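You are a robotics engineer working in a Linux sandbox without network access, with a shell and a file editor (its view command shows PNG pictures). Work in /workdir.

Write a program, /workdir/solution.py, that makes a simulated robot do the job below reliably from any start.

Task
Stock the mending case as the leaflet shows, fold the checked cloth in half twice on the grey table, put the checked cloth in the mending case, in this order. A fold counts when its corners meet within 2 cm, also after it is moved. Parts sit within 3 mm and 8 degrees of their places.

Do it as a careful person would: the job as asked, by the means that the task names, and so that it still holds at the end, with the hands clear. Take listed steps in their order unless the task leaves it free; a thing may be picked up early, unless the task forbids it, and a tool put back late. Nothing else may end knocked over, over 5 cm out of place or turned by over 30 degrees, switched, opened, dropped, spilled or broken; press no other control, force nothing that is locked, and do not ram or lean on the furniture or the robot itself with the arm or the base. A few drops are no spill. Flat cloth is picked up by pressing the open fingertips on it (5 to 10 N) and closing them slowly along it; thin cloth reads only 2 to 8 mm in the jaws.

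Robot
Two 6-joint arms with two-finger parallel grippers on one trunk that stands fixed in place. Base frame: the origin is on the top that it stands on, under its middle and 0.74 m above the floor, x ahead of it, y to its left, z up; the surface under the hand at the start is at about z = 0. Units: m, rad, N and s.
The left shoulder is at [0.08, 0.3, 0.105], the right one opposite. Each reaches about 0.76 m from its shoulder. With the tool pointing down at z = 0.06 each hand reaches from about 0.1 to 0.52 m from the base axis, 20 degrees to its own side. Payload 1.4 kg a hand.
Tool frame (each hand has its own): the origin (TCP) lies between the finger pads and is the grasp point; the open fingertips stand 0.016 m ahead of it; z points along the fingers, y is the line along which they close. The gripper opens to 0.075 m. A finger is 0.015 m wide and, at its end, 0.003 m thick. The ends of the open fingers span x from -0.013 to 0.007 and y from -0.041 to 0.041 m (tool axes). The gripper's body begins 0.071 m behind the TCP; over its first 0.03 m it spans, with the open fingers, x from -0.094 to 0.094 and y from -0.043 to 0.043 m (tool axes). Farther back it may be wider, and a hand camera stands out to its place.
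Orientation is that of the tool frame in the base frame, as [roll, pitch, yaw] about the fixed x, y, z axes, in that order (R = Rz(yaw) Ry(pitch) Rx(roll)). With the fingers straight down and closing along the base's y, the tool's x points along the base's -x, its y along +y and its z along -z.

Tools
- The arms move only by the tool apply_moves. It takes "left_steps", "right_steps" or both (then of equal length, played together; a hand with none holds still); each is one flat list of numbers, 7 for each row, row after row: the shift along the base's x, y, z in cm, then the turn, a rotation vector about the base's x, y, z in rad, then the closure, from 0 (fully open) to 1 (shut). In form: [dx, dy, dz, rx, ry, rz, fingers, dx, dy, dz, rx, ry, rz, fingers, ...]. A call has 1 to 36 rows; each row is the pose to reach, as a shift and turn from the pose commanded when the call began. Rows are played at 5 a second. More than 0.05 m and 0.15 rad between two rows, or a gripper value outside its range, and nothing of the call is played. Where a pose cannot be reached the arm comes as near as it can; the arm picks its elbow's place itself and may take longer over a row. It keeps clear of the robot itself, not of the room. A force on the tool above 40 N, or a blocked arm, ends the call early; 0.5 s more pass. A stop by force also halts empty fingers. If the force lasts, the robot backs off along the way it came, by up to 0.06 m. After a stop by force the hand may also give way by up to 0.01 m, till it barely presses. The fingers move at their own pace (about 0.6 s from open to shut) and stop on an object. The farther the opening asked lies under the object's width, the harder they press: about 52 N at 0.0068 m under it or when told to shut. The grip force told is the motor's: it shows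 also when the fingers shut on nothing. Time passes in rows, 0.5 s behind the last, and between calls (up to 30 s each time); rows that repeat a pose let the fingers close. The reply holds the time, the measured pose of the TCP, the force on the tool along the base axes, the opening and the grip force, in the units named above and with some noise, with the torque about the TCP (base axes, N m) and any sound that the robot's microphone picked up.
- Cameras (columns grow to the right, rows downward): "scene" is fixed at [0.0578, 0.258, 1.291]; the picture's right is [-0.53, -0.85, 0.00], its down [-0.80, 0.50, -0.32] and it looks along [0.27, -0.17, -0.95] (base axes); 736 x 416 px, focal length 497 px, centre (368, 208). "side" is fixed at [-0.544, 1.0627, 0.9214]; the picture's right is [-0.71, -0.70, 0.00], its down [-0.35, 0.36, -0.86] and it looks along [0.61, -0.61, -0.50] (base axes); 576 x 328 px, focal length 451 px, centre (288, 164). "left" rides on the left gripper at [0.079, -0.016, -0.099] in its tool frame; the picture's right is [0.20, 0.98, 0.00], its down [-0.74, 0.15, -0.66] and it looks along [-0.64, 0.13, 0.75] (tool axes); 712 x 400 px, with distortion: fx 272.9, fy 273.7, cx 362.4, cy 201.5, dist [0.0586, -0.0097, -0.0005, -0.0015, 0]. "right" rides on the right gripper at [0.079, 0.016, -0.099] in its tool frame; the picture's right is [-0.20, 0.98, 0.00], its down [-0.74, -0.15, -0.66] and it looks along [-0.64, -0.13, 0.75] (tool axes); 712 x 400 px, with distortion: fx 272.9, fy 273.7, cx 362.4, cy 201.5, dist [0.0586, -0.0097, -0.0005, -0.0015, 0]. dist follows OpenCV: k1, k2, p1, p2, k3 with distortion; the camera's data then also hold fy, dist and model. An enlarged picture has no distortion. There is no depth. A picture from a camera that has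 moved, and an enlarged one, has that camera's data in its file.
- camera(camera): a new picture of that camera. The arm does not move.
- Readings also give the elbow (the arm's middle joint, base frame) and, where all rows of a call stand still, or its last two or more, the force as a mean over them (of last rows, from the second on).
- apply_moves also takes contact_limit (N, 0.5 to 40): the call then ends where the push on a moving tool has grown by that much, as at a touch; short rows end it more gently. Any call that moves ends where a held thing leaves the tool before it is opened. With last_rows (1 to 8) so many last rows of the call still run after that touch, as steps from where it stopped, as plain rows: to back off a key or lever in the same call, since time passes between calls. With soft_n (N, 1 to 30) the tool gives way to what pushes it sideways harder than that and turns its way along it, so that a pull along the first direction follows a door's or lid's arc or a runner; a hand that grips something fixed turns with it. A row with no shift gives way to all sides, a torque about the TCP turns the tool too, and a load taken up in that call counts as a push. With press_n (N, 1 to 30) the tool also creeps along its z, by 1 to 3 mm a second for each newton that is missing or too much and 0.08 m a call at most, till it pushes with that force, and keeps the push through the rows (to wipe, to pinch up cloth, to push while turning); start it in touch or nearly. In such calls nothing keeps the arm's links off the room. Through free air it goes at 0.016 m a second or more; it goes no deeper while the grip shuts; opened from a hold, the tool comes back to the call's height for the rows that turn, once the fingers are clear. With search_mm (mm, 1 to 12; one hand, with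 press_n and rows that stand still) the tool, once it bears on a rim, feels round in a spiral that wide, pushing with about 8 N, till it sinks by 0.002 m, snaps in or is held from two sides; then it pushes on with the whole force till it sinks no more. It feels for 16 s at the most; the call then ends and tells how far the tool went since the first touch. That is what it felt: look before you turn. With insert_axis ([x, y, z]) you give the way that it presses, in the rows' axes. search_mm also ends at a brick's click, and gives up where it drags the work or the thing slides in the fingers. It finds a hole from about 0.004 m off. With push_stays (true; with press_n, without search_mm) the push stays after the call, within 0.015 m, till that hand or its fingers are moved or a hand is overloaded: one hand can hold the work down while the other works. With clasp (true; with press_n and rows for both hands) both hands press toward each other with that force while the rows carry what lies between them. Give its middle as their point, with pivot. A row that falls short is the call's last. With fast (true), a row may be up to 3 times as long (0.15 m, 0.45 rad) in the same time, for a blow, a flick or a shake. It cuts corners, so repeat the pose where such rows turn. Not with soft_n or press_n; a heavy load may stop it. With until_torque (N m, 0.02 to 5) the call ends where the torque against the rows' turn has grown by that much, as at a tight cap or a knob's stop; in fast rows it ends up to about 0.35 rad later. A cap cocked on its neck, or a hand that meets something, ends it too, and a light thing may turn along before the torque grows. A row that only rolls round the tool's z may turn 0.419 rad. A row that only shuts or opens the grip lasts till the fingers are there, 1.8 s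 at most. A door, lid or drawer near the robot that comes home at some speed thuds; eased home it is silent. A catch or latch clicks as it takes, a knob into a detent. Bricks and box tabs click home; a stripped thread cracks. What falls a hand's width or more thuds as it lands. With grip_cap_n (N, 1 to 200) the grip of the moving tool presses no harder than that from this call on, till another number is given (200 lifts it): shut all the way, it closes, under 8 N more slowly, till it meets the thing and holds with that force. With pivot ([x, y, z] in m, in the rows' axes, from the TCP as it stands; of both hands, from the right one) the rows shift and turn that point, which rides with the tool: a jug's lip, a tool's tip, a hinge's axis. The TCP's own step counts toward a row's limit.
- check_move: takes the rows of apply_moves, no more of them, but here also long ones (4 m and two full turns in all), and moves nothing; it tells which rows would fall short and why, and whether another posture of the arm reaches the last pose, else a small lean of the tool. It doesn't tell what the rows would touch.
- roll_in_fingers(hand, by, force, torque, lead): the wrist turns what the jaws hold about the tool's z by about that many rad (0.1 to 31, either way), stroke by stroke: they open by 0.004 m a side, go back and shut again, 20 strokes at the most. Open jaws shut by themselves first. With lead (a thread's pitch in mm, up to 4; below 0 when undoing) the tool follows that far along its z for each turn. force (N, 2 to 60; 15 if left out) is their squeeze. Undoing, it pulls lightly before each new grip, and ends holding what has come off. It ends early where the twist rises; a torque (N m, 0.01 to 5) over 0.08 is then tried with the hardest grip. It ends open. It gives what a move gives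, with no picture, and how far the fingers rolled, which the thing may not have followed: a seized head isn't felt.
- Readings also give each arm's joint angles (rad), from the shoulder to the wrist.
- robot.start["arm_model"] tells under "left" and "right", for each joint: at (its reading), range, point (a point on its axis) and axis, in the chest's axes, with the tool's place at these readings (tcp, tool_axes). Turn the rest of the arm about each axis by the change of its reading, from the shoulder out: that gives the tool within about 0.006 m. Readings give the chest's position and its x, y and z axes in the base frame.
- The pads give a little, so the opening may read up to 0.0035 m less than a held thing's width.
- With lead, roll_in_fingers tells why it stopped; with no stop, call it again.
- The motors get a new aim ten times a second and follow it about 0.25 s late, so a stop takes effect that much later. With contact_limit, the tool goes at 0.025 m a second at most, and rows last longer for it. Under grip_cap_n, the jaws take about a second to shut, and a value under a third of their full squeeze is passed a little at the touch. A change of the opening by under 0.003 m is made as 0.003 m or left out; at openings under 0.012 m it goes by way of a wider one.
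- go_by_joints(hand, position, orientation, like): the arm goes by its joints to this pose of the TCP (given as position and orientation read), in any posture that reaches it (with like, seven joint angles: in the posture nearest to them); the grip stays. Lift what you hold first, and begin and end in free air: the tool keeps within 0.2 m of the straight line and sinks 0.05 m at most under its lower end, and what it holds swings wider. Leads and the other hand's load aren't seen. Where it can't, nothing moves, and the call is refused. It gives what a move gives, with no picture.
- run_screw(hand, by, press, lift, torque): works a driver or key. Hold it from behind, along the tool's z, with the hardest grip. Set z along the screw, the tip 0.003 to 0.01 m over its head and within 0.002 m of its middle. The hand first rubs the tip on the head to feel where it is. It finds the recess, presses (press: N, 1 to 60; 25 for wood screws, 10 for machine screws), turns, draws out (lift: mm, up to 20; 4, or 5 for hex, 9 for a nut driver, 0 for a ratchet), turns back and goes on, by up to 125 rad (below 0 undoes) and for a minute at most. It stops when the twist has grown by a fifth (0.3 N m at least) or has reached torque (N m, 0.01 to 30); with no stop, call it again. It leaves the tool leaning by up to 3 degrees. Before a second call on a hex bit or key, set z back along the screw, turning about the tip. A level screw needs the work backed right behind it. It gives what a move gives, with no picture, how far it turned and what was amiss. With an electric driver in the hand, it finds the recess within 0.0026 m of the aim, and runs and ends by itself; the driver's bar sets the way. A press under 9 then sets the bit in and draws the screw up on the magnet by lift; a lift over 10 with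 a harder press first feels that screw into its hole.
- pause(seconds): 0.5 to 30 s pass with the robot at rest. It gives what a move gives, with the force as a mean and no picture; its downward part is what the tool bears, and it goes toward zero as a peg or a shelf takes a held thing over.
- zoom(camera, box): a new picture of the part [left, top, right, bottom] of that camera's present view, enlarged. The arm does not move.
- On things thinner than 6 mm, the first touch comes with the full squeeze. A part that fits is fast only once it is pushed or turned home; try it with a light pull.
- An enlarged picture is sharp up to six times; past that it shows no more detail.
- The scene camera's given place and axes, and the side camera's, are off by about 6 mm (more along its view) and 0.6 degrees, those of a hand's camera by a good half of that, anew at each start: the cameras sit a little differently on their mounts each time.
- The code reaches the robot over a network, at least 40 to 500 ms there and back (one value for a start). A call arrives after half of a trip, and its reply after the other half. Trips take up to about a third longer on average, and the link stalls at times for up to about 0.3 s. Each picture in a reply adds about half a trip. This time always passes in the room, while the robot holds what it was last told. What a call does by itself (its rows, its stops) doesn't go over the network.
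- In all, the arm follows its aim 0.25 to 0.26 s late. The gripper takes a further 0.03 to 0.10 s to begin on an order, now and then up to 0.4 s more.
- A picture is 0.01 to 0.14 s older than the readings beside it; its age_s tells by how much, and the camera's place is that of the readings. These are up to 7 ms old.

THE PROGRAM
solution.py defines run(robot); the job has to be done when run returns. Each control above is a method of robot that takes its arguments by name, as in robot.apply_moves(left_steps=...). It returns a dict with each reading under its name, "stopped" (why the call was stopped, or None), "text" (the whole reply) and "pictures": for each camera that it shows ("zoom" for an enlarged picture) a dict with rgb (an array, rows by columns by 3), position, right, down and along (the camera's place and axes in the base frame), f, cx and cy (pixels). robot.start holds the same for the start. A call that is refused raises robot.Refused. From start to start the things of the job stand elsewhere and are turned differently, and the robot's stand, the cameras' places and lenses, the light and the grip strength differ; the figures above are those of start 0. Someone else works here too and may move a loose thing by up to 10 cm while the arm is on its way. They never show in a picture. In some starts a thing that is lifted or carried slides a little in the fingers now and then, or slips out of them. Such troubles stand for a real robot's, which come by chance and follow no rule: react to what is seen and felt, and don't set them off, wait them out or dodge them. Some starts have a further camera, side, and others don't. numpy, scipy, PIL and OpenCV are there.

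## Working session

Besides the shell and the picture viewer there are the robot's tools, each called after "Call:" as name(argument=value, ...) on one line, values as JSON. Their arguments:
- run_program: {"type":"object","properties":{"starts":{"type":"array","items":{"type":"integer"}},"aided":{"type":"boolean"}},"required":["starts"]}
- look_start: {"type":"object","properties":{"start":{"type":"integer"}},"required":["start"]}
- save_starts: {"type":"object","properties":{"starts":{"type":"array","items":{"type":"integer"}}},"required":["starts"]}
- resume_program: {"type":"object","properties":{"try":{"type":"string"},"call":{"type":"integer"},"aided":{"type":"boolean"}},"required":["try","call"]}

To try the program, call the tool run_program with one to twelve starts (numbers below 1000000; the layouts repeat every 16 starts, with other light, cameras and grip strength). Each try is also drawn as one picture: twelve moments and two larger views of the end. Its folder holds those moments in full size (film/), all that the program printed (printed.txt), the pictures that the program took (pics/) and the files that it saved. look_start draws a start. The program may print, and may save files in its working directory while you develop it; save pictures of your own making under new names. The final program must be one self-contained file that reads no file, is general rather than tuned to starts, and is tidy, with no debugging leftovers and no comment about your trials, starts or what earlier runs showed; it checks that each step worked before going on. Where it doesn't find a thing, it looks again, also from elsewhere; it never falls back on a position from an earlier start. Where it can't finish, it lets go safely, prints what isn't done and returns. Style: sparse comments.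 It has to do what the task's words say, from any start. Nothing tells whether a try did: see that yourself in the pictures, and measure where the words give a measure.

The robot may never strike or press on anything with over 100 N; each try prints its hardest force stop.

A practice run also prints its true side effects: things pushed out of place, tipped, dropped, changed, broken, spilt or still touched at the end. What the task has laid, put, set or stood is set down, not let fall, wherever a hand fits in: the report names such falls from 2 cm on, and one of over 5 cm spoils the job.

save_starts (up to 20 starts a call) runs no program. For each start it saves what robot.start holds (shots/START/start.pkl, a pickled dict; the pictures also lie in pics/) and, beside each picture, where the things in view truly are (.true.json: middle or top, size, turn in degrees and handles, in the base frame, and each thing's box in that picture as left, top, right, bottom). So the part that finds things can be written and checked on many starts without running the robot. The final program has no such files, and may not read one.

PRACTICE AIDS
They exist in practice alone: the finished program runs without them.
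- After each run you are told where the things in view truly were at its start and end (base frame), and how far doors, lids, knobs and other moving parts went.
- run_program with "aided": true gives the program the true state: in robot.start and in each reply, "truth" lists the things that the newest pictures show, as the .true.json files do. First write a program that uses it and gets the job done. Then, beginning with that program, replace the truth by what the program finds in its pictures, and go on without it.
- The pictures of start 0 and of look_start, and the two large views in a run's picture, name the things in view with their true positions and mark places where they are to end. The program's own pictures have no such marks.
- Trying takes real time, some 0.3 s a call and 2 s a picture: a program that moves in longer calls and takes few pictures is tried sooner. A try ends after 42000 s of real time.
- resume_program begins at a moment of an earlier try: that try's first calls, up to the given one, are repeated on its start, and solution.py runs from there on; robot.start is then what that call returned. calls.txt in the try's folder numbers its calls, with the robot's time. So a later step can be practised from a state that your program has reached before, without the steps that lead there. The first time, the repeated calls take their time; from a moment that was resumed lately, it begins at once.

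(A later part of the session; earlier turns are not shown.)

```bash
cd /workdir && python3 - <<'E'
from ed import *
between('6_stock.py',"    def note(self, view","    def search(self):",'''    def note(self, view, within=np.inf):
        """Add what is new in the view to the room."""
        near = (norm(self.spots - view.eye) < within) & view.shows(view.project(self.spots + .02 * Z))
        self.unseen[near] *= .2
        for part in self.detect(view, self.spots[near]):
            if part.merit > .42 and not any(old.distance(part.middle) < .012 or old.hides(part.middle[None], view.eye)
                                            for old in self.room.parts):
                self.room.parts.append(part)
                dev('noted', part)  #D

''')
sub('6_stock.py','''            local = apply(inverse(tools @ arm.mount), sample)
            shares = arm.camera.pixels(local) / arm.camera.size
            covered = ((shares > .06) & (shares < [.94, .5])).all(-1) & (norm(local) < .4)
''','''            covered = arm.sees(tools, sample) & (norm(sample - place(tools @ arm.mount)[:, None]) < .4)
''')
sub('5_robot.py','''The share of the points that the camera has in view, beside the fingers, at each tool pose.''','''Which points the camera has in view, beside the fingers, at each tool pose.''')
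sub('5_robot.py',"return ((across < .45) & (down > .06) & (down < .38 + across)).mean(1)","return (across < .45) & (down > .06) & (down < .38 + across)")
sub('5_robot.py',"arm.sees(tools, board) == 1","arm.sees(tools, board).all(1)")
between('6_stock.py',"    def choose_grasp(self, part):","    def sight(self",'''    def choose_grasp(self, part):
        """A grasp and its opening; if possible one in which the part can go straight to its seat."""
        all_leans = np.arange(-.5, .81, .1)
        _, leans, costs = self.holds(Part(part.name, self.seat(part.name)), all_leans, .008, part)
        seat_costs = dict(zip(leans[::-1], costs[::-1]))
        options = [(cost + seat_costs.get(lean, 50) + .02 / spare, tool, spare)
                   for spare in (.028, .016) for tool, lean, cost in zip(*self.holds(part, all_leans, spare, part))]
        if not options:
            raise Trouble('it cannot be reached')
        cost, tool, spare = min(options, key=lambda option: option[0] + self.failures * self.rig.random.uniform(0, 4))
        dev('grasp', cost, backward(self.arm.root, tool), 'lean', np.arccos(-tool[2, 2]), spare)  #D
        return tool, part.shape.width + spare

''')
between('6_stock.py',"    def pick(self, part, grasp, opening):","        arm.glide(backed(grasp, .045))",'''    def pick(self, part):
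        arm = self.arm
        grasp, opening = self.choose_grasp(part)
        arm.set_opening(opening)
        arm.travel(backed(grasp, .05))
        self.note(arm.look(), .28)
        grasp = shifted(grasp, self.sight(part, .016))
        if arm.clearance([grasp], without=part)[0] < -.004:
            raise Trouble('something is in the way')
''')
between('6_stock.py',"    def held_in_case(self):",None,'''    def see_case(self, last):
        """The case's frame as the arm has it in its present posture."""
        arm = self.arm
        view, held = arm.look(), [arm.held.moved(arm.tool)] if arm.held else []
        for doubt in (.002, .005) if last is not self.room.case else (.004, .0015):
            camera = fit_case(view, last, doubt, self.room.parts + held)
            if camera is not None:
                return view.frame @ inverse(camera)
        dev('NO CASE FIT')  #D
        return last

    def held_in_case(self, case):
        """The held part in the case's frame, and that frame seen anew."""
        self.check_hold()
        case = self.see_case(case)
        part = self.arm.held.moved(inverse(case) @ self.arm.tool)
        dev('in case', part, 'off', (part.foot - SEATS[part.name][:3]) * 1000, 'drift', (apply(case, SEATS[part.name][:3]) - self.seat(part.name, True)) * 1000)  #D
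        return part, case

    def standing_poses(self, foot):
        """Tool poses that stand the held part there, the best first, and the room round them."""
        arm, held = self.arm, self.arm.held
        turns = span(2, .1)
        matrices = hand_down(heading(arm.outward(foot)) + turns, np.arctan2(-held.axis[0], -held.axis[2]))
        tools = pose(foot - matrices @ held.foot, matrices)
        room = np.min([arm.clearance(each, held.shape.width + .008)
                       for each in (tools, backed(tools, .025), backed(tools, .05), shifted(tools, .04 * Z))], 0)
        order = [i for i in np.argsort(.4 * abs(turns) + .02 / np.clip(room, 1e-4, .012)) if room[i] > -.001]
        return tools[order], room[order]

    def insert(self):
        arm, name = self.arm, self.arm.held.name
        x, y, top, bottom = SEATS[name]
        arm.go_to_any(shifted(self.standing_poses(self.seat(name))[0], (top - bottom + .016) * Z))
        part, case = self.held_in_case(self.room.case)
        for _ in range(3):
            upright = rot(case[:3, :3] @ np.cross(part.axis, Z))
            hover = pose(apply(case, [x, y, top + .004]), upright) @ pose(-apply(case, part.foot)) @ arm.tool
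            if arm.clearance([hover, shifted(hover, (bottom - top - .004) * Z)]).min() < -.003:
                raise Trouble('it has turned in the fingers')
            arm.settle(hover)
            part, case = self.held_in_case(case)
            if part.axis[2] > np.cos(.035):
                break
        hover = shifted(hover, case[:3, :3] @ ([x, y, top + .003] - part.foot))
        for attempt in range(12):
            arm.settle(hover)
            arm.quiver(line(hover, shifted(hover, -.0085 * Z), rows=10), 1.15)
            part, case = self.held_in_case(case)
            if part.foot[2] < top - .003:
                break
            if part.axis[2] < np.cos(.12) or norm(part.foot - [x, y, top]) > .008:
                raise Trouble('it has slid in the fingers')
            eye = apply(inverse(case), place(arm.tool @ arm.mount))
            on_rim = eye + (part.foot - eye) * (top - .0003 - eye[2]) / (part.foot[2] - eye[2])
            scatter = rot(2.4 * attempt * Z) @ X * .0005 * np.sqrt(max(attempt - 1, 0))
            hover = shifted(hover, case[:3, :3] @ flat([x, y, top] - on_rim + scatter) * .8)
            dev('on rim', (on_rim - [x, y, top]) * 1000)  #D
        else:
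            raise Trouble('it does not go in')
        dev('PECKS', name, attempt + 1)  #D
        for _ in range(3):
            arm.quiver(line(arm.goal, shifted(arm.goal, (bottom - .004 - part.foot[2]) * Z), .002, rows=6), 1.1)
            part, case = self.held_in_case(case)
            if part.foot[2] < bottom + .0015:
                break
        arm.glide(shifted(arm.goal, (arm.tool[2, 3] - arm.goal[2, 3]) * Z))
        self.check_seat(self.release(), case)

    def check_seat(self, part, case):
        case = self.see_case(case)
        view = self.arm.look(around(part, .008))
        view.frame = self.room.case @ inverse(case) @ view.frame
        seen = fit_part(view, Part(part.name, self.seat(part.name)), .0001, .02)
        dev('SEATED', seen, (seen.foot - self.seat(part.name)) * 1000)  #D
        if seen.merit < .4 or norm(seen.foot - self.seat(part.name)) > .0017 or seen.axis[2] < np.cos(.1):
            raise Trouble('it does not sit in its place')
        part.foot, part.axis = self.seat(part.name), Z

    def release(self):
        arm, part = self.arm, self.arm.held.moved(self.arm.tool)
        arm.held, part.known = None, True
        self.room.parts.append(part)
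        arm.set_opening(part.shape.width + .01, 3)
        arm.withdraw()
        if norm(place(arm.goal) - place(arm.tool)) > .009:
            arm.retake_aim()
        return part

    def set_aside(self):
        """Stand the held part on a free spot within easy reach, to take it anew."""
        arm, room = self.arm, self.room
        spots = self.spots[(self.unseen < .3) & (apply(inverse(room.case), self.spots)[:, 1] < .06)]
        spots = np.vstack([spots[::23], apply(room.case, TRAY_MIDDLE + grid(span(.06, .03), span(.06, .03), [0]))])
        ease = (np.minimum(room.distance(spots + .03 * Z), .06) - .5 * abs(norm(spots - flat(place(arm.root))) - .3)
                - .1 * norm(spots - place(arm.tool)) + room.on_table(spots, .05))
        for spot in spots[np.argsort(-ease)[:150:5]]:
            tools, clear = self.standing_poses(spot)
            if len(tools) and clear[0] > .002:
                dev('ASIDE', spot)  #D
                arm.go_to_any(shifted(tools, .02 * Z))
                self.check_hold()
                height = arm.held.moved(arm.tool).balls()[:, 2].min() - .002 - spot[2]
                arm.quiver(line(arm.goal, shifted(arm.tool, -(height + .003) * Z), .002), 1)
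                return self.release()
        raise Trouble('there is no room to set it down')

    def recover(self):
        """Get the hand free and empty after a step that did not work."""
        arm = self.arm
        if norm(place(arm.goal) - place(arm.tool)) > .009 or arm.aim is arm.read_pose:
            arm.retake_aim()
        if arm.held is not None and arm.gap > .006:
            arm.glide(arm.raised(arm.goal, .03), .008)
            with suppress(Trouble):
                self.check_hold()
            self.set_aside()
            return
        if arm.held is not None:
            self.lose(arm.held.moved(arm.tool))
            arm.held = None
        if arm.tool[2, 3] < .07:
            arm.set_opening(min(arm.gap + .012, OPEN))
            arm.withdraw()

    def lose(self, part):
        dev('LOST', part)  #D
        self.unseen[norm(self.spots - part.foot) < .13], self.searches = 1, 0

    def stock(self, name):
        for self.failures in range(7):
            try:
                if self.failures:
                    self.recover()
                self.pick(self.find(name))
                return self.insert()
            except Trouble as trouble:
                reason = str(trouble)
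                dev('TROUBLE', name, reason)  #D
        raise Trouble(f'{name}: {reason}')

    def stock_all(self):
        while len(self.room.parts) < len(ORDER) and self.searches < 5:
            self.search()
        for name in ORDER:
            save_state(self, self.rig, name[:4].strip())  #D
            self.stock(name)
''')
sub('6_stock.py',"            self.unseen[norm(self.spots - part.foot) < .13], self.searches = 1, 0\n            raise","            self.lose(part)\n            raise")
sub('6_stock.py',"        self.searches = 0\n\n    def detect","        self.searches = self.failures = 0\n\n    def detect")
sub('6_stock.py',"            elif self.searches < last_search:\n                self.search()\n","            elif self.searches < last_search:\n                self.search()\n")
E
cat > x/stock.py <<'E'
def run(robot):
    try:
        rig=Rig(robot); learn_room(rig); st=Stocker(rig)
        st.stock_all()
        rig.right.stand_aside(apply(rig.room.case,rectangle(-.02,.06,.1,0))); rig.look(apply(rig.room.case,rectangle(-.03,.08,.12,.02)))
        save_state(st,rig,'stocked')
    except Exception: dev('CRASH',traceback.format_exc()[-700:])
E
cat > t19.py <<'E'
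from devlib import *
import devlib
rng=np.random.default_rng(1)
for run in ('013_start1','013_start5','013_start10'):
    V=runviews(run); out=[]
    for m in V:
        if m['who'][-1]=='learn_room' and m['camera']=='right':
            v=load(m); t=time.time(); g=spot_case(v,m['case']); t=time.time()-t; c=fit_case(v,g,.008)
            out.append(None if c is None else round(float(norm(apply(v.frame@inverse(c),[.03,0,0])-apply(g,[.03,0,0]))*1000),1))
    print(out,t)
    m=[m for m in V if m['who'][-1]=='held_in_case'][-1]; devlib.VERB=2; exec('VERB=2',fit_case.__globals__)
    for d in (.002,.004): fit_case(load(m),m['case'],d,[Part(*q[:3]) for q in m['parts']]+[Part(*m['held']).moved(m['tool'])])
    devlib.VERB=1
E
python3 t19.py; python3 build.py x/stock.py
```

```text
[5.6, 6.3, 3.2, 12.9, 1.8, 1.9, None, 17.0, 7.6, 7.6] 0.10652351379394531
case fit 119 137
case fit 118 137
[5.8, 5.9, 5.1, 1.6, 6.9, 6.5, 11.2, 8.0, 3.7, 5.8] 0.11392879486083984
case fit 112 130
case fit 114 130
[None, 7.2, 2.8, 4.7, 10.6, 5.5, 4.0, 10.5, 2.0, 4.4] 0.10639786720275879
case fit 298 320
case fit 298 320
1592 lines
```

Call:
run_program(starts=[0,1,2,3,5,6,9,12,13,14], aided=true)

```text
start 0: the program ran to its end; ended at 808 s after 453 calls; force stops 0; side effects: none; picture: runs/014_start0/film.png
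truly, at the start (base frame, m): cotton spool middle [0.608, -0.289, 0.017], turned -85.0 degrees; cotton spool middle [0.57, -0.341, 0.017], turned -99.0 degrees; cotton spool middle [0.171, -0.197, 0.017], turned 55.0 degrees; cotton spool middle [0.337, -0.315, 0.017], turned 88.0 degrees; cotton spool middle [0.617, -0.213, 0.017], turned -111.0 degrees; pin pot middle [0.293, -0.381, 0.013], turned 149.0 degrees; thimble middle [0.333, -0.47, 0.011], turned -112.0 degrees; needle tube middle [0.398, -0.299, 0.031], turned 33.0 degrees; tape measure middle [0.475, -0.467, 0.008], turned -158.0 degrees; checked cloth middle [0.386, 0.232, 0.001], its own corners [[0.227, 0.417, 0.002], [0.205, 0.084, 0.001], [0.536, 0.055, 0.001], [0.559, 0.388, 0.001]], 100% lying open; grey table top [0.348, 0.08, 0.0], turned -90.0 degrees; mending case top [0.441, -0.142, 0.005], turned -90.0 degrees; mending case middle [0.398, -0.142, 0.017], turned -90.0 degrees; mending kit leaflet middle [0.647, 0.203, 0.143], turned -90.0 degrees
truly, at the end (base frame, m): cotton spool middle [0.261, -0.052, 0.028], turned 4.0 degrees; cotton spool middle [0.261, -0.097, 0.028], turned -96.0 degrees; cotton spool middle [0.261, -0.142, 0.028], turned 30.0 degrees; cotton spool middle [0.261, -0.187, 0.028], turned 86.0 degrees; cotton spool middle [0.261, -0.232, 0.028], turned -111.0 degrees; pin pot middle [0.303, -0.158, 0.018], turned 169.0 degrees; thimble middle [0.303, -0.051, 0.022], turned -71.0 degrees; needle tube middle [0.303, -0.1, 0.036], turned 72.0 degrees; tape measure middle [0.302, -0.225, 0.013], turned -148.0 degrees; checked cloth middle [0.386, 0.232, 0.001], its own corners [[0.227, 0.417, 0.002], [0.205, 0.084, 0.001], [0.536, 0.055, 0.001], [0.559, 0.388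, 0.001]], 100% lying open; grey table top [0.348, 0.08, 0.0], turned -90.0 degrees; mending case top [0.441, -0.142, 0.005], turned -90.0 degrees; mending case middle [0.398, -0.142, 0.017], turned -90.0 degrees

start 1: the program ran to its end; ended at 527 s after 413 calls; force stops 0; side effects: none; picture: runs/014_start1/film.png
truly, at the start (base frame, m): cotton spool middle [0.13, -0.549, 0.017], turned 121.0 degrees; cotton spool middle [0.202, -0.575, 0.017], turned -163.0 degrees; cotton spool middle [0.37, -0.457, 0.017], turned -91.0 degrees; cotton spool middle [0.022, -0.419, 0.017], turned 75.0 degrees; cotton spool middle [0.473, -0.537, 0.017], turned 107.0 degrees; pin pot middle [0.28, -0.479, 0.013], turned 41.0 degrees; thimble middle [0.557, -0.437, 0.011], turned 62.0 degrees; needle tube middle [0.431, -0.588, 0.031], turned 64.0 degrees; tape measure middle [0.617, -0.387, 0.008], turned 70.0 degrees; checked cloth middle [0.334, 0.078, 0.001], its own corners [[0.124, 0.201, 0.002], [0.21, -0.121, 0.001], [0.533, -0.041, 0.001], [0.446, 0.281, 0.001]], 100% lying open; grey table top [0.298, -0.07, 0.0], turned -90.0 degrees; mending case top [0.391, -0.292, 0.005], turned -90.0 degrees; mending case middle [0.348, -0.292, 0.017], turned -90.0 degrees; mending kit leaflet middle [0.614, 0.014, 0.143], turned -91.0 degrees
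truly, at the end (base frame, m): cotton spool middle [0.212, -0.202, 0.028], turned -88.0 degrees; cotton spool middle [0.211, -0.247, 0.028], turned -32.0 degrees; cotton spool middle [0.21, -0.292, 0.028], turned -84.0 degrees; cotton spool middle [0.211, -0.337, 0.028], turned 123.0 degrees; cotton spool middle [0.211, -0.382, 0.028], turned 146.0 degrees; pin pot middle [0.253, -0.307, 0.018], turned 77.0 degrees; thimble middle [0.253, -0.202, 0.022], turned 102.0 degrees; needle tube middle [0.253, -0.25, 0.036], turned 115.0 degrees; tape measure middle [0.253, -0.376, 0.013], turned 91.0 degrees; checked cloth middle [0.334, 0.078, 0.001], its own corners [[0.124, 0.201, 0.002], [0.21, -0.121, 0.001], [0.533, -0.041, 0.001], [0.446, 0.281, 0.001]], 100% lying open; grey table top [0.298, -0.07, 0.0], turned -90.0 degrees; mending case top [0.391, -0.292, 0.005], turned -90.0 degrees; mending case middle [0.348, -0.292, 0.017], turned -90.0 degrees; mending kit leaflet middle [0.614, 0.014, 0.143], turned -91.0 degrees

start 2: the program ran to its end; ended at 601 s after 459 calls; force stops 0; side effects: none; picture: runs/014_start2/film.png
truly, at the start (base frame, m): cotton spool middle [0.306, -0.59, 0.017], turned 42.0 degrees; cotton spool middle [0.118, -0.582, 0.017], turned -128.0 degrees; cotton spool middle [0.396, -0.587, 0.017], turned -150.0 degrees; cotton spool middle [-0.015, -0.398, 0.017], turned 23.0 degrees; cotton spool middle [0.114, -0.524, 0.017], turned 66.0 degrees; pin pot middle [0.403, -0.642, 0.013], turned 72.0 degrees; thimble middle [0.24, -0.616, 0.011], turned 137.0 degrees; needle tube middle [0.537, -0.478, 0.031], turned -17.0 degrees; tape measure middle [0.127, -0.659, 0.008], turned 171.0 degrees; checked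 cloth middle [0.277, -0.04, 0.001], its own corners [[0.059, 0.07, 0.002], [0.166, -0.246, 0.001], [0.483, -0.146, 0.001], [0.377, 0.17, 0.001]], 100% lying open; grey table top [0.298, -0.17, 0.0], turned -90.0 degrees; mending case top [0.391, -0.392, 0.005], turned -90.0 degrees; mending case middle [0.348, -0.392, 0.017], turned -90.0 degrees; mending kit leaflet middle [0.613, -0.023, 0.143], turned -88.0 degrees
truly, at the end (base frame, m): cotton spool middle [0.211, -0.302, 0.028], turned 128.0 degrees; cotton spool middle [0.211, -0.346, 0.028], turned 18.0 degrees; cotton spool middle [0.211, -0.392, 0.028], turned -150.0 degrees; cotton spool middle [0.211, -0.437, 0.028], turned 82.0 degrees; cotton spool middle [0.211, -0.481, 0.028], turned 119.0 degrees; pin pot middle [0.252, -0.408, 0.018], turned 111.0 degrees; thimble middle [0.253, -0.302, 0.022], turned -146.0 degrees; needle tube middle [0.253, -0.35, 0.036], turned -27.0 degrees; tape measure middle [0.253, -0.477, 0.013], turned 100.0 degrees; checked cloth middle [0.277, -0.04, 0.001], its own corners [[0.059, 0.07, 0.002], [0.166, -0.246, 0.001], [0.483, -0.146, 0.001], [0.377, 0.17, 0.001]], 100% lying open; grey table top [0.298, -0.17, 0.0], turned -90.0 degrees; mending case top [0.391, -0.392, 0.005], turned -90.0 degrees; mending case middle [0.348, -0.392, 0.017], turned -90.0 degrees

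start 3: the program ran to its end; ended at 690 s after 481 calls; force stops 0; side effects: none; picture: runs/014_start3/film.png
truly, at the start (base frame, m): cotton spool middle [0.429, -0.584, 0.017], turned 102.0 degrees; cotton spool middle [0.557, -0.492, 0.017], turned -61.0 degrees; cotton spool middle [0.473, -0.566, 0.017], turned -85.0 degrees; cotton spool middle [-0.007, -0.446, 0.017], turned 120.0 degrees; cotton spool middle [0.31, -0.71, 0.017], turned 102.0 degrees; pin pot middle [0.603, -0.441, 0.013], turned -161.0 degrees; thimble middle [0.214, -0.69, 0.011], turned 23.0 degrees; needle tube middle [0.584, -0.56, 0.031], turned -131.0 degrees; tape measure middle [0.243, -0.606, 0.008], turned 13.0 degrees; checked cloth middle [0.323, -0.017, 0.001], its own corners [[0.105, 0.092, 0.002], [0.213, -0.224, 0.001], [0.529, -0.122, 0.001], [0.421, 0.194, 0.001]], 100% lying open; grey table top [0.298, -0.17, 0.0], turned -90.0 degrees; mending case top [0.391, -0.392, 0.005], turned -90.0 degrees; mending kit leaflet middle [0.614, 0.011, 0.143], turned -91.0 degrees; mending case middle [0.348, -0.392, 0.017], turned -90.0 degrees
truly, at the end (base frame, m): cotton spool middle [0.211, -0.302, 0.028], turned -141.0 degrees; cotton spool middle [0.211, -0.347, 0.028], turned -120.0 degrees; cotton spool middle [0.21, -0.392, 0.028], turned 178.0 degrees; cotton spool middle [0.211, -0.437, 0.028], turned 172.0 degrees; cotton spool middle [0.211, -0.482, 0.028], turned 140.0 degrees; pin pot middle [0.252, -0.407, 0.018], turned -158.0 degrees; thimble middle [0.252, -0.302, 0.022], turned 76.0 degrees; needle tube middle [0.253, -0.35, 0.036], turned -142.0 degrees; tape measure middle [0.25, -0.476, 0.016], turned 80.0 degrees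; checked cloth middle [0.323, -0.017, 0.001], its own corners [[0.105, 0.092, 0.002], [0.213, -0.224, 0.001], [0.529, -0.122, 0.001], [0.421, 0.194, 0.001]], 100% lying open; grey table top [0.298, -0.17, 0.0], turned -90.0 degrees; mending case top [0.391, -0.392, 0.005], turned -90.0 degrees; mending case middle [0.348, -0.392, 0.017], turned -90.0 degrees

start 5: the program ran to its end; ended at 666 s after 451 calls; force stops 0; side effects: none; picture: runs/014_start5/film.png
truly, at the start (base frame, m): cotton spool middle [0.391, -0.34, 0.017], turned 119.0 degrees; cotton spool middle [0.42, -0.41, 0.017], turned 96.0 degrees; cotton spool middle [0.271, -0.38, 0.017], turned 52.0 degrees; cotton spool middle [0.318, -0.478, 0.017], turned -21.0 degrees; cotton spool middle [0.153, -0.262, 0.017], turned 86.0 degrees; pin pot middle [0.335, -0.321, 0.013], turned 126.0 degrees; thimble middle [0.583, -0.333, 0.011], turned 71.0 degrees; needle tube middle [0.445, -0.316, 0.031], turned 153.0 degrees; tape measure middle [0.223, -0.44, 0.008], turned 131.0 degrees; checked cloth middle [0.365, 0.21, 0.001], its own corners [[0.146, 0.317, 0.002], [0.257, 0.003, 0.001], [0.572, 0.107, 0.001], [0.461, 0.422, 0.001]], 100% lying open; grey table top [0.348, 0.08, 0.0], turned -90.0 degrees; mending case top [0.441, -0.142, 0.005], turned -90.0 degrees; mending case middle [0.398, -0.142, 0.017], turned -90.0 degrees; mending kit leaflet middle [0.662, 0.301, 0.143], turned -94.0 degrees
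truly, at the end (base frame, m): cotton spool middle [0.261, -0.053, 0.028], turned -154.0 degrees; cotton spool middle [0.261, -0.098, 0.028], turned -179.0 degrees; cotton spool middle [0.261, -0.143, 0.028], turned 66.0 degrees; cotton spool middle [0.261, -0.188, 0.028], turned -19.0 degrees; cotton spool middle [0.262, -0.234, 0.028], turned 112.0 degrees; pin pot middle [0.303, -0.159, 0.018], turned 132.0 degrees; thimble middle [0.303, -0.054, 0.022], turned 102.0 degrees; needle tube middle [0.303, -0.101, 0.036], turned -165.0 degrees; tape measure middle [0.303, -0.226, 0.013], turned -171.0 degrees; checked cloth middle [0.365, 0.21, 0.001], its own corners [[0.146, 0.317, 0.002], [0.257, 0.003, 0.001], [0.572, 0.107, 0.001], [0.461, 0.422, 0.001]], 100% lying open; grey table top [0.348, 0.08, 0.0], turned -90.0 degrees; mending case top [0.442, -0.143, 0.005], turned -90.0 degrees; mending case middle [0.399, -0.143, 0.017], turned -90.0 degrees

start 6: the program ran to its end; ended at 507 s after 381 calls; force stops 0; side effects: mk thimble is still touched; picture: runs/014_start6/film.png
truly, at the start (base frame, m): cotton spool middle [0.381, -0.362, 0.017], turned -148.0 degrees; cotton spool middle [0.199, -0.219, 0.017], turned 176.0 degrees; cotton spool middle [0.358, -0.48, 0.017], turned -150.0 degrees; cotton spool middle [0.137, -0.377, 0.017], turned 28.0 degrees; cotton spool middle [0.444, -0.449, 0.017], turned 179.0 degrees; pin pot middle [0.237, -0.303, 0.013], turned 19.0 degrees; thimble middle [0.129, -0.243, 0.011], turned -41.0 degrees; needle tube middle [0.496, -0.3, 0.031], turned -67.0 degrees; tape measure middle [0.555, -0.318, 0.008], turned -37.0 degrees; checked cloth middle [0.4, 0.235, 0.001], its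 own corners [[0.222, 0.401, 0.002], [0.237, 0.067, 0.001], [0.569, 0.076, 0.001], [0.554, 0.409, 0.001]], 100% lying open; grey table top [0.348, 0.08, 0.0], turned -90.0 degrees; mending case top [0.441, -0.142, 0.005], turned -90.0 degrees; mending case middle [0.398, -0.142, 0.017], turned -90.0 degrees; mending kit leaflet middle [0.666, 0.253, 0.143], turned -89.0 degrees
truly, at the end (base frame, m): cotton spool middle [0.381, -0.362, 0.017], turned -148.0 degrees; cotton spool middle [0.199, -0.219, 0.017], turned 176.0 degrees; cotton spool middle [0.358, -0.48, 0.017], turned -150.0 degrees; cotton spool middle [0.137, -0.377, 0.017], turned 28.0 degrees; cotton spool middle [0.444, -0.449, 0.017], turned 179.0 degrees; pin pot middle [0.302, -0.158, 0.018], turned 44.0 degrees; thimble middle [0.326, -0.401, 0.027], turned -37.0 degrees; needle tube middle [0.496, -0.3, 0.031], turned -67.0 degrees; tape measure middle [0.302, -0.226, 0.013], turned -52.0 degrees; checked cloth middle [0.4, 0.235, 0.001], its own corners [[0.222, 0.401, 0.002], [0.237, 0.067, 0.001], [0.569, 0.076, 0.001], [0.554, 0.409, 0.001]], 100% lying open; grey table top [0.348, 0.08, 0.0], turned -90.0 degrees; mending case top [0.441, -0.142, 0.005], turned -90.0 degrees; mending case middle [0.398, -0.142, 0.017], turned -90.0 degrees

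start 9: the program ran to its end; ended at 863 s after 535 calls; force stops 0; side effects: none; picture: runs/014_start9/film.png
truly, at the start (base frame, m): cotton spool middle [0.367, -0.557, 0.017], turned -92.0 degrees; cotton spool middle [0.422, -0.606, 0.017], turned 103.0 degrees; cotton spool middle [0.454, -0.67, 0.017], turned 170.0 degrees; cotton spool middle [0.14, -0.508, 0.017], turned 2.0 degrees; cotton spool middle [0.188, -0.489, 0.017], turned 12.0 degrees; pin pot middle [0.661, -0.443, 0.013], turned 84.0 degrees; thimble middle [0.395, -0.515, 0.011], turned 91.0 degrees; needle tube middle [0.45, -0.559, 0.031], turned -173.0 degrees; tape measure middle [0.298, -0.525, 0.008], turned -175.0 degrees; checked cloth middle [0.336, 0.042, 0.001], its own corners [[0.105, 0.118, 0.002], [0.256, -0.179, 0.001], [0.555, -0.034, 0.001], [0.404, 0.264, 0.001]], 100% lying open; grey table top [0.348, -0.12, 0.0], turned -90.0 degrees; mending case top [0.441, -0.342, 0.005], turned -90.0 degrees; mending kit leaflet middle [0.66, 0.069, 0.143], turned -92.0 degrees; mending case middle [0.398, -0.342, 0.017], turned -90.0 degrees
truly, at the end (base frame, m): cotton spool middle [0.261, -0.252, 0.028], turned -51.0 degrees; cotton spool middle [0.261, -0.297, 0.028], turned 138.0 degrees; cotton spool middle [0.26, -0.342, 0.028], turned 162.0 degrees; cotton spool middle [0.261, -0.387, 0.028], turned 69.0 degrees; cotton spool middle [0.26, -0.432, 0.028], turned 23.0 degrees; pin pot middle [0.301, -0.359, 0.018], turned 73.0 degrees; thimble middle [0.303, -0.251, 0.022], turned 145.0 degrees; needle tube middle [0.303, -0.3, 0.036], turned -140.0 degrees; tape measure middle [0.302, -0.425, 0.013], turned -138.0 degrees; checked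 cloth middle [0.336, 0.042, 0.001], its own corners [[0.105, 0.118, 0.002], [0.256, -0.179, 0.001], [0.555, -0.034, 0.001], [0.404, 0.264, 0.001]], 100% lying open; grey table top [0.348, -0.12, 0.0], turned -90.0 degrees; mending case top [0.441, -0.342, 0.005], turned -90.0 degrees; mending case middle [0.398, -0.342, 0.017], turned -90.0 degrees

start 12: the program ran to its end; ended at 698 s after 443 calls; force stops 0; side effects: none; picture: runs/014_start12/film.png
truly, at the start (base frame, m): cotton spool middle [0.262, -0.296, 0.017], turned -46.0 degrees; cotton spool middle [0.373, -0.397, 0.017], turned -142.0 degrees; cotton spool middle [0.131, -0.433, 0.017], turned -128.0 degrees; cotton spool middle [0.579, -0.356, 0.017], turned -25.0 degrees; cotton spool middle [0.436, -0.303, 0.017], turned 135.0 degrees; pin pot middle [0.485, -0.388, 0.013], turned 57.0 degrees; thimble middle [0.306, -0.489, 0.011], turned -143.0 degrees; needle tube middle [0.636, -0.378, 0.031], turned 104.0 degrees; tape measure middle [0.141, -0.214, 0.008], turned 153.0 degrees; checked cloth middle [0.353, 0.18, 0.001], its own corners [[0.157, 0.325, 0.002], [0.21, -0.005, 0.001], [0.539, 0.041, 0.001], [0.487, 0.37, 0.001]], 100% lying open; grey table top [0.348, 0.08, 0.0], turned -90.0 degrees; mending case top [0.441, -0.142, 0.005], turned -90.0 degrees; mending case middle [0.398, -0.142, 0.017], turned -90.0 degrees; mending kit leaflet middle [0.664, 0.196, 0.143], turned -93.0 degrees
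truly, at the end (base frame, m): cotton spool middle [0.261, -0.052, 0.028], turned 37.0 degrees; cotton spool middle [0.261, -0.096, 0.028], turned -54.0 degrees; cotton spool middle [0.262, -0.142, 0.028], turned -57.0 degrees; cotton spool middle [0.261, -0.187, 0.028], turned -19.0 degrees; cotton spool middle [0.26, -0.232, 0.028], turned 153.0 degrees; pin pot middle [0.302, -0.158, 0.018], turned 69.0 degrees; thimble middle [0.303, -0.052, 0.022], turned -137.0 degrees; needle tube middle [0.303, -0.1, 0.036], turned 145.0 degrees; tape measure middle [0.302, -0.226, 0.013], turned 145.0 degrees; checked cloth middle [0.353, 0.18, 0.001], its own corners [[0.157, 0.325, 0.002], [0.21, -0.005, 0.001], [0.539, 0.041, 0.001], [0.487, 0.37, 0.001]], 100% lying open; grey table top [0.348, 0.08, 0.0], turned -90.0 degrees; mending case top [0.441, -0.142, 0.005], turned -90.0 degrees; mending case middle [0.398, -0.142, 0.017], turned -90.0 degrees
solution.py:1327: RuntimeWarning: invalid value encountered in arccos
  dev('grasp', cost, backward(self.arm.root, tool), 'lean', np.arccos(-tool[2, 2]), spare)  #D
solution.py:1550: RuntimeWarning: All-NaN axis encountered
  if isinstance(x, (np.ndarray, float, np.floating)): return np.round(np.asarray(x, float), 1 if np.nanmax(np.abs(x), initial=0) > 3.2 else 4)

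start 13: the program ran to its end; ended at 264 s after 187 calls; force stops 0; side effects: none; picture: runs/014_start13/film.png
truly, at the start (base frame, m): cotton spool middle [0.056, -0.473, 0.017], turned -27.0 degrees; cotton spool middle [0.288, -0.62, 0.017], turned 107.0 degrees; cotton spool middle [0.468, -0.498, 0.017], turned 150.0 degrees; cotton spool middle [0.14, -0.47, 0.017], turned 128.0 degrees; cotton spool middle [0.198, -0.545, 0.017], turned -156.0 degrees; pin pot middle [0.396, -0.567, 0.013], turned 113.0 degrees; thimble middle [0.585, -0.343, 0.011], turned 150.0 degrees; needle tube middle [0.487, -0.581, 0.031], turned -117.0 degrees; tape measure middle [0.256, -0.475, 0.008], turned 70.0 degrees; checked cloth middle [0.334, 0.066, 0.001], its own corners [[0.168, 0.244, 0.002], [0.159, -0.089, 0.001], [0.491, -0.105, 0.001], [0.5, 0.229, 0.001]], 100% lying open; grey table top [0.298, -0.07, 0.0], turned -90.0 degrees; mending case top [0.391, -0.292, 0.005], turned -90.0 degrees; mending kit leaflet middle [0.613, 0.055, 0.143], turned -87.0 degrees
truly, at the end (base frame, m): cotton spool middle [0.056, -0.473, 0.017], turned -27.0 degrees; cotton spool middle [0.288, -0.62, 0.017], turned 107.0 degrees; cotton spool middle [0.468, -0.498, 0.017], turned 150.0 degrees; cotton spool middle [0.14, -0.47, 0.017], turned 128.0 degrees; cotton spool middle [0.198, -0.545, 0.017], turned -156.0 degrees; pin pot middle [0.252, -0.308, 0.018], turned 149.0 degrees; thimble middle [0.654, -0.297, 0.011], turned 150.0 degrees; needle tube middle [0.487, -0.581, 0.031], turned -117.0 degrees; tape measure middle [0.253, -0.376, 0.013], turned 101.0 degrees; checked cloth middle [0.334, 0.066, 0.001], its own corners [[0.168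, 0.244, 0.002], [0.159, -0.089, 0.001], [0.491, -0.105, 0.001], [0.5, 0.229, 0.001]], 100% lying open; grey table top [0.298, -0.07, 0.0], turned -90.0 degrees; mending case top [0.391, -0.292, 0.005], turned -90.0 degrees; mending case middle [0.348, -0.292, 0.017], turned -90.0 degrees; mending kit leaflet middle [0.613, 0.055, 0.143], turned -87.0 degrees

start 14: the program ran to its end; ended at 607 s after 445 calls; force stops 0; side effects: none; picture: runs/014_start14/film.png
truly, at the start (base frame, m): cotton spool middle [0.465, -0.314, 0.017], turned 29.0 degrees; cotton spool middle [0.592, -0.308, 0.017], turned -33.0 degrees; cotton spool middle [0.27, -0.454, 0.017], turned 60.0 degrees; cotton spool middle [0.146, -0.342, 0.017], turned 137.0 degrees; cotton spool middle [0.273, -0.372, 0.017], turned 65.0 degrees; pin pot middle [0.342, -0.43, 0.013], turned 57.0 degrees; thimble middle [0.162, -0.124, 0.011], turned 9.0 degrees; needle tube middle [0.473, -0.396, 0.031], turned -18.0 degrees; tape measure middle [0.331, -0.327, 0.008], turned -177.0 degrees; checked cloth middle [0.369, 0.211, 0.001], its own corners [[0.194, 0.38, 0.002], [0.203, 0.046, 0.001], [0.536, 0.049, 0.001], [0.526, 0.383, 0.001]], 100% lying open; grey table top [0.348, 0.08, 0.0], turned -90.0 degrees; mending case top [0.441, -0.142, 0.005], turned -90.0 degrees; mending case middle [0.398, -0.142, 0.017], turned -90.0 degrees; mending kit leaflet middle [0.674, 0.284, 0.143], turned -91.0 degrees
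truly, at the end (base frame, m): cotton spool middle [0.261, -0.052, 0.028], turned 110.0 degrees; cotton spool middle [0.26, -0.097, 0.028], turned 41.0 degrees; cotton spool middle [0.261, -0.142, 0.028], turned 77.0 degrees; cotton spool middle [0.262, -0.187, 0.028], turned -151.0 degrees; cotton spool middle [0.261, -0.232, 0.028], turned 102.0 degrees; pin pot middle [0.303, -0.158, 0.018], turned 83.0 degrees; thimble middle [0.303, -0.052, 0.022], turned -23.0 degrees; needle tube middle [0.303, -0.1, 0.036], turned 35.0 degrees; tape measure middle [0.302, -0.226, 0.013], turned -159.0 degrees; checked cloth middle [0.369, 0.211, 0.001], its own corners [[0.194, 0.38, 0.002], [0.203, 0.046, 0.001], [0.536, 0.049, 0.001], [0.526, 0.383, 0.001]], 100% lying open; grey table top [0.348, 0.08, 0.0], turned -90.0 degrees; mending case top [0.441, -0.142, 0.005], turned -90.0 degrees; mending case middle [0.398, -0.142, 0.017], turned -90.0 degrees
```

```bash
cd /workdir && cat > sm.py <<'E'
"""sm.py RUN : summary of each start's log"""
import glob,sys,re
for d in sorted(glob.glob(f'/workdir/runs/{sys.argv[1]}_*'),key=lambda d:int(re.findall(r'\d+',d)[-1])):
    out=[]
    for l in open(d+'/log.txt'):
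        w=l.split()
        if len(w)<3: continue
        if w[2]=='PECKS': out.append(f'{w[3][:4]}:{w[-1]}')
        elif w[2]=='SEATED': out.append('('+re.findall(r'\]([01]\.\d\d)',l)[0][1:]+')')
        elif w[2]=='TROUBLE': out.append(f'[{w[0]} '+' '.join(w[3:])[:60]+']')
        elif w[2] in('ASIDE','LOST','NO','REFUSED','CRASH'): out.append(f'<{w[0]} {w[2]}>')
        elif w[2].isupper() and w[2]!='STATE' and w[1].endswith('s') and w[0].isdigit(): out.append('{'+' '.join(w[:1]+w[2:]).replace('[ ','[')[:90]+'}')
        elif w[2]=='not': out.append('~')
    print(d.split('start')[-1]+':',' '.join(out))
E
python3 sm.py 014
```

```text
0: pin:1 (.78) tape:2 ~ (.74) thim:1 (.76) need:1 ~ (.64) teal:1 (.87) oran:7 (.90) pink:1 ~ (.55) grey:6 (.86) brow:1 (.83)
1: pin:1 (.79) tape:1 (.62) thim:1 (.86) need:1 ~ (.82) teal:1 (.95) oran:1 (.87) pink:1 (.85) grey:1 (.89) brow:2 (.86)
2: pin:2 (.81) tape:1 ~ (.55) <176 LOST> [176 thimble it is no longer where it was] ~ thim:2 (.74) ~ need:4 ~ (.71) teal:1 (.90) oran:1 (.83) pink:1 (.87) grey:1 (.87) brow:1 (.82)
3: ~ [118 pin pot it is not seen in the fingers] ~ <120 ASIDE> ~ ~ pin:1 (.76) ~ tape:1 (.66) thim:1 (.79) ~ [250 needle tube the right arm is too short] ~ <252 ASIDE> ~ ~ need:1 ~ (.78) teal:1 (.86) oran:1 (.93) pink:1 (.85) <404 LOST> [404 grey it is no longer where it was] grey:1 (.89) brow:1 (.85)
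5: pin:1 (.77) tape:1 (.72) thim:12 (.88) ~ need:1 ~ (.80) teal:1 (.89) oran:1 (.86) pink:2 (.85) grey:1 (.87) brow:2 (.91)
6: pin:2 (.73) <180 LOST> [180 tape measure it is no longer where it was] tape:2 ~ (.70) [252 thimble the right arm fell short] [271 thimble the right arm cannot get there] <273 ASIDE> [295 thimble the right arm cannot get there] <297 ASIDE> [315 thimble the right arm cannot get there] <317 ASIDE> [337 thimble the right arm cannot get there] <339 ASIDE> [359 thimble the right arm cannot get there] <361 ASIDE> [381 thimble the right arm cannot get there] <381 CRASH>
9: ~ ~ ~ ~ ~ ~ [189 pin pot it does not go in] <191 ASIDE> pin:2 (.76) <240 LOST> [240 tape measure it is no longer where it was] tape:1 ~ (.80) thim:1 (.71) ~ need:1 ~ (.76) teal:2 (.94) oran:3 (.92) pink:1 (.90) grey:1 (.89) brow:1 (.91)
12: pin:2 (.74) tape:1 (.79) ~ thim:1 (.93) ~ ~ ~ ~ ~ need:3 ~ (.66) teal:4 (.94) oran:1 (.85) pink:1 (.86) grey:2 (.91) brow:1 (.94)
13: pin:3 (.79) tape:1 (.83) <180 LOST> [180 thimble it is no longer where it was] [187 thimble it cannot be reached] [187 thimble it cannot be reached] [187 thimble it cannot be reached] [187 thimble it cannot be reached] [187 thimble it cannot be reached] [187 thimble it cannot be reached] <187 CRASH>
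14: pin:1 (.80) tape:1 ~ (.86) thim:1 (.90) need:5 ~ (.68) teal:2 (.93) oran:5 (.78) pink:2 (.85) grey:1 (.91) brow:1 (.87)
```

```bash
cd /workdir && cat > tt.py <<'E'
"""tt.py RUN name [lo hi]: truth timeline of a thing"""
from devlib import *
last=None; lo,hi=map(int,(sys.argv[3:]+[0,9999])[:2])
for m in runviews(sys.argv[1]):
    if not lo<=m['n']<=hi: continue
    T=[t for t in m['truth'] if sys.argv[2] in t['name']]
    if len(T)>1 and m['tool'] is not None: T=[min(T,key=lambda t:norm(t['centre']-place(m['tool'])))]
    for t in T[:1]:
        s=(t['centre'],t.get('tilt'))
        if s!=last: print(m['n'],m['who'][-1],*s,end='; ')
        last=s
print()
E
python3 tt.py 014_start3 tape; python3 tt.py 014_start3 pot;  W=150 ./lg 014_start3 "^(11[4-9]|12[0-9]|24[3-9]|250) " | head -32; W=150 ./lg 014_start6 "^(24[0-9]|25[0-9]|26[0-9]|27[0-3]) |noted" | head -50
```

```text
4 learn_room [0.243, -0.606, 0.008] 0; 171 check_hold [0.242, -0.606, 0.008] 0; 175 check_hold [0.247, -0.48, 0.042] 1; 178 check_hold [0.251, -0.474, 0.027] 2; 182 check_hold [0.25, -0.477, 0.021] 2; 185 check_hold [0.25, -0.477, 0.02] 2; 188 check_hold [0.249, -0.477, 0.02] 3; 196 see_case [0.25, -0.476, 0.016] 11; 
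4 learn_room [0.603, -0.441, 0.013] 0; 118 check_hold [0.605, -0.438, 0.021] 1; 120 check_hold [0.614, -0.447, 0.044] 8; 123 check_hold [0.17, -0.588, 0.047] 1; 130 pick [0.169, -0.589, 0.013] 0; 137 check_hold [0.17, -0.589, 0.013] 0; 141 check_hold [0.252, -0.41, 0.043] 3; 144 check_hold [0.252, -0.408, 0.028] 0; 148 check_hold [0.252, -0.408, 0.019] 0; 151 check_hold [0.252, -0.407, 0.018] 0; 191 check_hold [0.252, -0.408, 0.018] 0; 280 check_hold [0.252, -0.407, 0.018] 0; 323 see_case [0.252, -0.408, 0.018] 0; 393 check_hold [0.252, -0.407, 0.018] 0; 398 see_case [0.252, -0.408, 0.018] 0; 438 check_hold [0.252, -0.407, 0.018] 0; 
114 170s sighted pin pot[616.3 -442.9 3.6][0. 0. 1.]0.83 pin pot[619.3 -445.9 3.6][0. 0. 1.]0.74 pin pot[617.6 -445.8 4.9][-0. -0. 1.]0.74
114 170s grasp miss [2.4 3.4 2.1]
118 178s not as held pin pot[13.7 0.4 32.9][-0.4 -0. -0.92]0.17
118 178s held pin pot[13.7 0.4 32.9][-0.4 -0. -0.92]0.17
118 178s TROUBLE pin pot it is not seen in the fingers
120 180s not as held pin pot[12.9 0.3 32.4][-0.4 0. -0.92]0.15
120 180s held pin pot[5.8 0.3 40.1][-0.74 0. -0.67]0.29
120 180s ASIDE [0.174 -0.5846 0. ]
123 186s not as held pin pot[13.5 1.4 32.9][-0.4 0. -0.92]0.05
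123 186s held pin pot[4.1 -0.3 29.7][-0.43 0. -0.9 ]0.69
126 195s grasp 6.4 [-1.2608 0.2586 0.3471 -0.7018 0.0476 0.2787] lean 0.1 0.028
244 351s sighted needle tube[596.4 -560.2 0.6][0. 0. 1.]0.79 needle tube[598.4 -564.2 2.6][0. 0. 1.]0.82 needle tube[597.6 -563.7 2.6][-0. -0. 1.]0.90
244 351s grasp miss [4.7 3.8 2.8]
246 355s sighted needle tube[597.6 -563.7 2.6][0. 0. 1.]0.79 needle tube[597.6 -567.7 3.6][0. 0. 1.]0.83 needle tube[597.8 -567.9 3.5][-0. -0. 1.]0.84
246 355s grasp miss [-1.3 3.6 -3.2]
250 362s not as held needle tube[16.1 0.7 39. ][-0.48 -0. -0.88]0.17
250 362s held needle tube[7.4 -0.3 36.7][-0.54 -0.01 -0.84]0.46
250 362s TROUBLE needle tube the right arm is too short
89 112s noted pin pot[224.1 -300.5 0. ][0. 0. 1.]0.79
89 112s noted orange[187.5 -216.3 0. ][0. 0. 1.]0.78
89 112s noted thimble[116.4 -239.9 0. ][0. 0. 1.]0.67
90 112s noted teal[343.2 -479.1 0. ][0. 0. 1.]0.87
90 112s noted tape measure[542. -318.1 0. ][0. 0. 1.]0.87
93 118s noted brown[127.7 -372. 0. ][0. 0. 1.]0.87
93 118s noted pink[370.8 -360.2 0. ][0. 0. 1.]0.51
104 141s noted grey[429.3 -452.5 0. ][0. 0. 1.]0.83
104 141s noted needle tube[483. -303.8 0. ][0. 0. 1.]0.53
154 202s noted tape measure[542. -317.1 0. ][0. 0. 1.]0.86
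169 229s noted tape measure[542. -317.1 0. ][0. 0. 1.]0.86
186 249s noted tape measure[541. -317.1 0. ][0. 0. 1.]0.86
241 318s noted thimble[116.4 -239.9 0. ][0. 0. 1.]0.65
245 323s inspected thimble[116.4 -239.9 0. ][0. 0. 1.]0.65 [thimble[118.4 -239.9 0. ][0. 0. 1.]0.67]
245 323s grasp 54.4 [0.4991 -0.2741 0.9324 -0.4526 -0.0669 0.2526] lean 0.2 0.028
250 328s sighted thimble[118.4 -239.9 0. ][0. 0. 1.]0.67 thimble[122.4 -238.9 -10. ][0. 0. 1.]0.62 thimble[121.6 -239. -1.7][0. -0. 1.]0.55
252 330s move r 15 [128.4 -238. 51.1] F [0.7, -0.8, 0.7] gap 0.0462 0.0 right hand out of reach, approached as far as the arm can: row 3 (row 3: the a
252 330s TROUBLE thimble the right arm fell short
255 334s grasp 54.2 [0.4426 -0.2681 0.936 -0.4647 -0.0776 0.3114] lean 0.2 0.028
260 339s sighted thimble[121.6 -239. -1.7][0. 0. 1.]0.67 thimble[122.6 -240. -10.7][0. 0. 1.]0.68 thimble[121.2 -239.7 -0.2][0. 0. 1.]0.55
263 344s sighted thimble[121.2 -239.7 -0.2][0. 0. 1.]0.67 thimble[122.2 -239.7 -9.2][0. 0. 1.]0.62 thimble[120.1 -239.2 -4.4][-0. -0. 1.]0.69
263 344s grasp miss [-0.5 -1.6 -5.7]
265 347s sighted thimble[120.1 -239.2 -4.4][0. 0. 1.]0.67 thimble[119.1 -239.2 -2.4][0. 0. 1.]0.58 thimble[117.9 -239.2 -0.2][-0. 0. 1.]0.86
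265 347s grasp miss [-3.1 -0.1 4.1]
267 350s sighted thimble[117.9 -239.2 -0.2][0. 0. 1.]0.67 thimble[119.9 -239.2 -3.2][0. 0. 1.]0.61 thimble[117.9 -239.1 -0.6][-0. 0. 1.]0.83
267 350s grasp miss [0.4052 0.2692 0.7692]
270 354s held thimble[-4.2 0.7 26.9][0.2 -0. -0.98]0.91
271 356s TROUBLE thimble the right arm cannot get there
273 357s ASIDE [0.3125 -0.4039 0. ]
```

```bash
cd /workdir && W=135 ./lg 014_start3 "^(10[5-9]|11[0-3]|16[3-9]|1[78][0-9]|19[0-9]|24[0-3]) " | sed 's/ drift.*//; s/tape measure//g; s/pin pot//g; s/needle tube//g' | head -40; grep "calibrated" runs/014_start3/log.txt | sed -n '11p;22p' | tr -s ' '; python3 sv.py 014_start3 4 450 110 114 118 120 171 182 191 197
```

```text
107 157s sighted [607.3 -436.4 0. ][0. 0. 1.]0.83 [612.3 -438.4 1. ][0. 0. 1.]0.85 [613.1 -438.8 0.2][0. -0. 1.]0.
110 163s sighted [613.1 -438.8 0.2][0. 0. 1.]0.83 [617.1 -441.8 1.2][0. 0. 1.]0.75 [615.5 -441.6 2.6][-0. -0. 1.]0
110 163s grasp miss [0.7935 2.2114 -2.2436]
112 166s sighted [615.5 -441.6 2.6][0. 0. 1.]0.83 [616.5 -442.6 3.6][0. 0. 1.]0.61 [616.3 -442.9 3.6][-0. -0. 1.]0
112 166s grasp miss [5.5 2.5 7.1]
165 247s sighted [250.1 -605.2 0. ][0. 0. 1.]0.93 [251.1 -604.2 -3. ][0. 0. 1.]0.93 [250.8 -604.2 -
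168 253s sighted [250.8 -604.2 -3.2][0. 0. 1.]0.93 [251.8 -606.2 -5.2][0. 0. 1.]0.92 [251.7 -605.7 
168 253s grasp miss [1.2702 -0.2468 -1.7245]
171 258s not as held [-2. 0. 26.1][-0. -0. -1.]0.47
171 258s held [-1.6 0.3 26.2][-0.03 -0.02 -1. ]0.73
176 264s in case [38.6 -88.1 28.9][0.01 -0.02 1. ]0.69 off [-2.4 -4.1 17.9]
179 267s in case [42.3 -82.4 13.9][-0. -0.01 1. ]0.69 off [1.3362 1.58 2.9274]
183 274s in case [41.6 -85.2 7.8][-0. 0. 1.]0.73 off [0.557 -1.2114 -3.1738]
183 274s PECKS  1
186 277s in case [41. -85. 6.8][-0. 0. 1.]0.72 off [0. -1. -4.2]
189 280s in case [40.9 -85.1 6.8][-0.01 0.01 1. ]0.70 off [-0.1 -1.1 -4.2]
192 282s in case [40.8 -85.2 6.8][-0.01 0.01 1. ]0.75 off [-0.2 -1.2 -4.2]
197 288s SEATED [258.8 -473.5 4.6][0.05 0.01 1. ]0.66 [-1.1386 0.0355 -0.4291]
197 288s STATE thim
242 348s sighted [594.4 -553.8 -2.5][0. 0. 1.]0.79 [597.4 -560.8 0.5][0. 0. 1.]0.81 [596.4 -560.2 0.6]
242 348s grasp miss [5.2 3.4 -0.2]
44 54s calibrated left [ 13.3 6.5 9.2 -30.3 5.7 -8. -5.3 3.5 5.1 -1. 4.4 -0.9 -5.3 3. 4.5 -1. -10.3 0. ] rms [3.5 2. 1.7 5.9 3.7 5.3]
84 124s calibrated right [ 8.1 8.1 10.1 43.5 -22.4 -54.2 1.4 -4.1 1.5 1.7 0.5 -0.1 18.8 -0.7 0.1 6. -19. 0. ] rms [2.9 0.9 1.4 1.7 3.6 1.9]
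```

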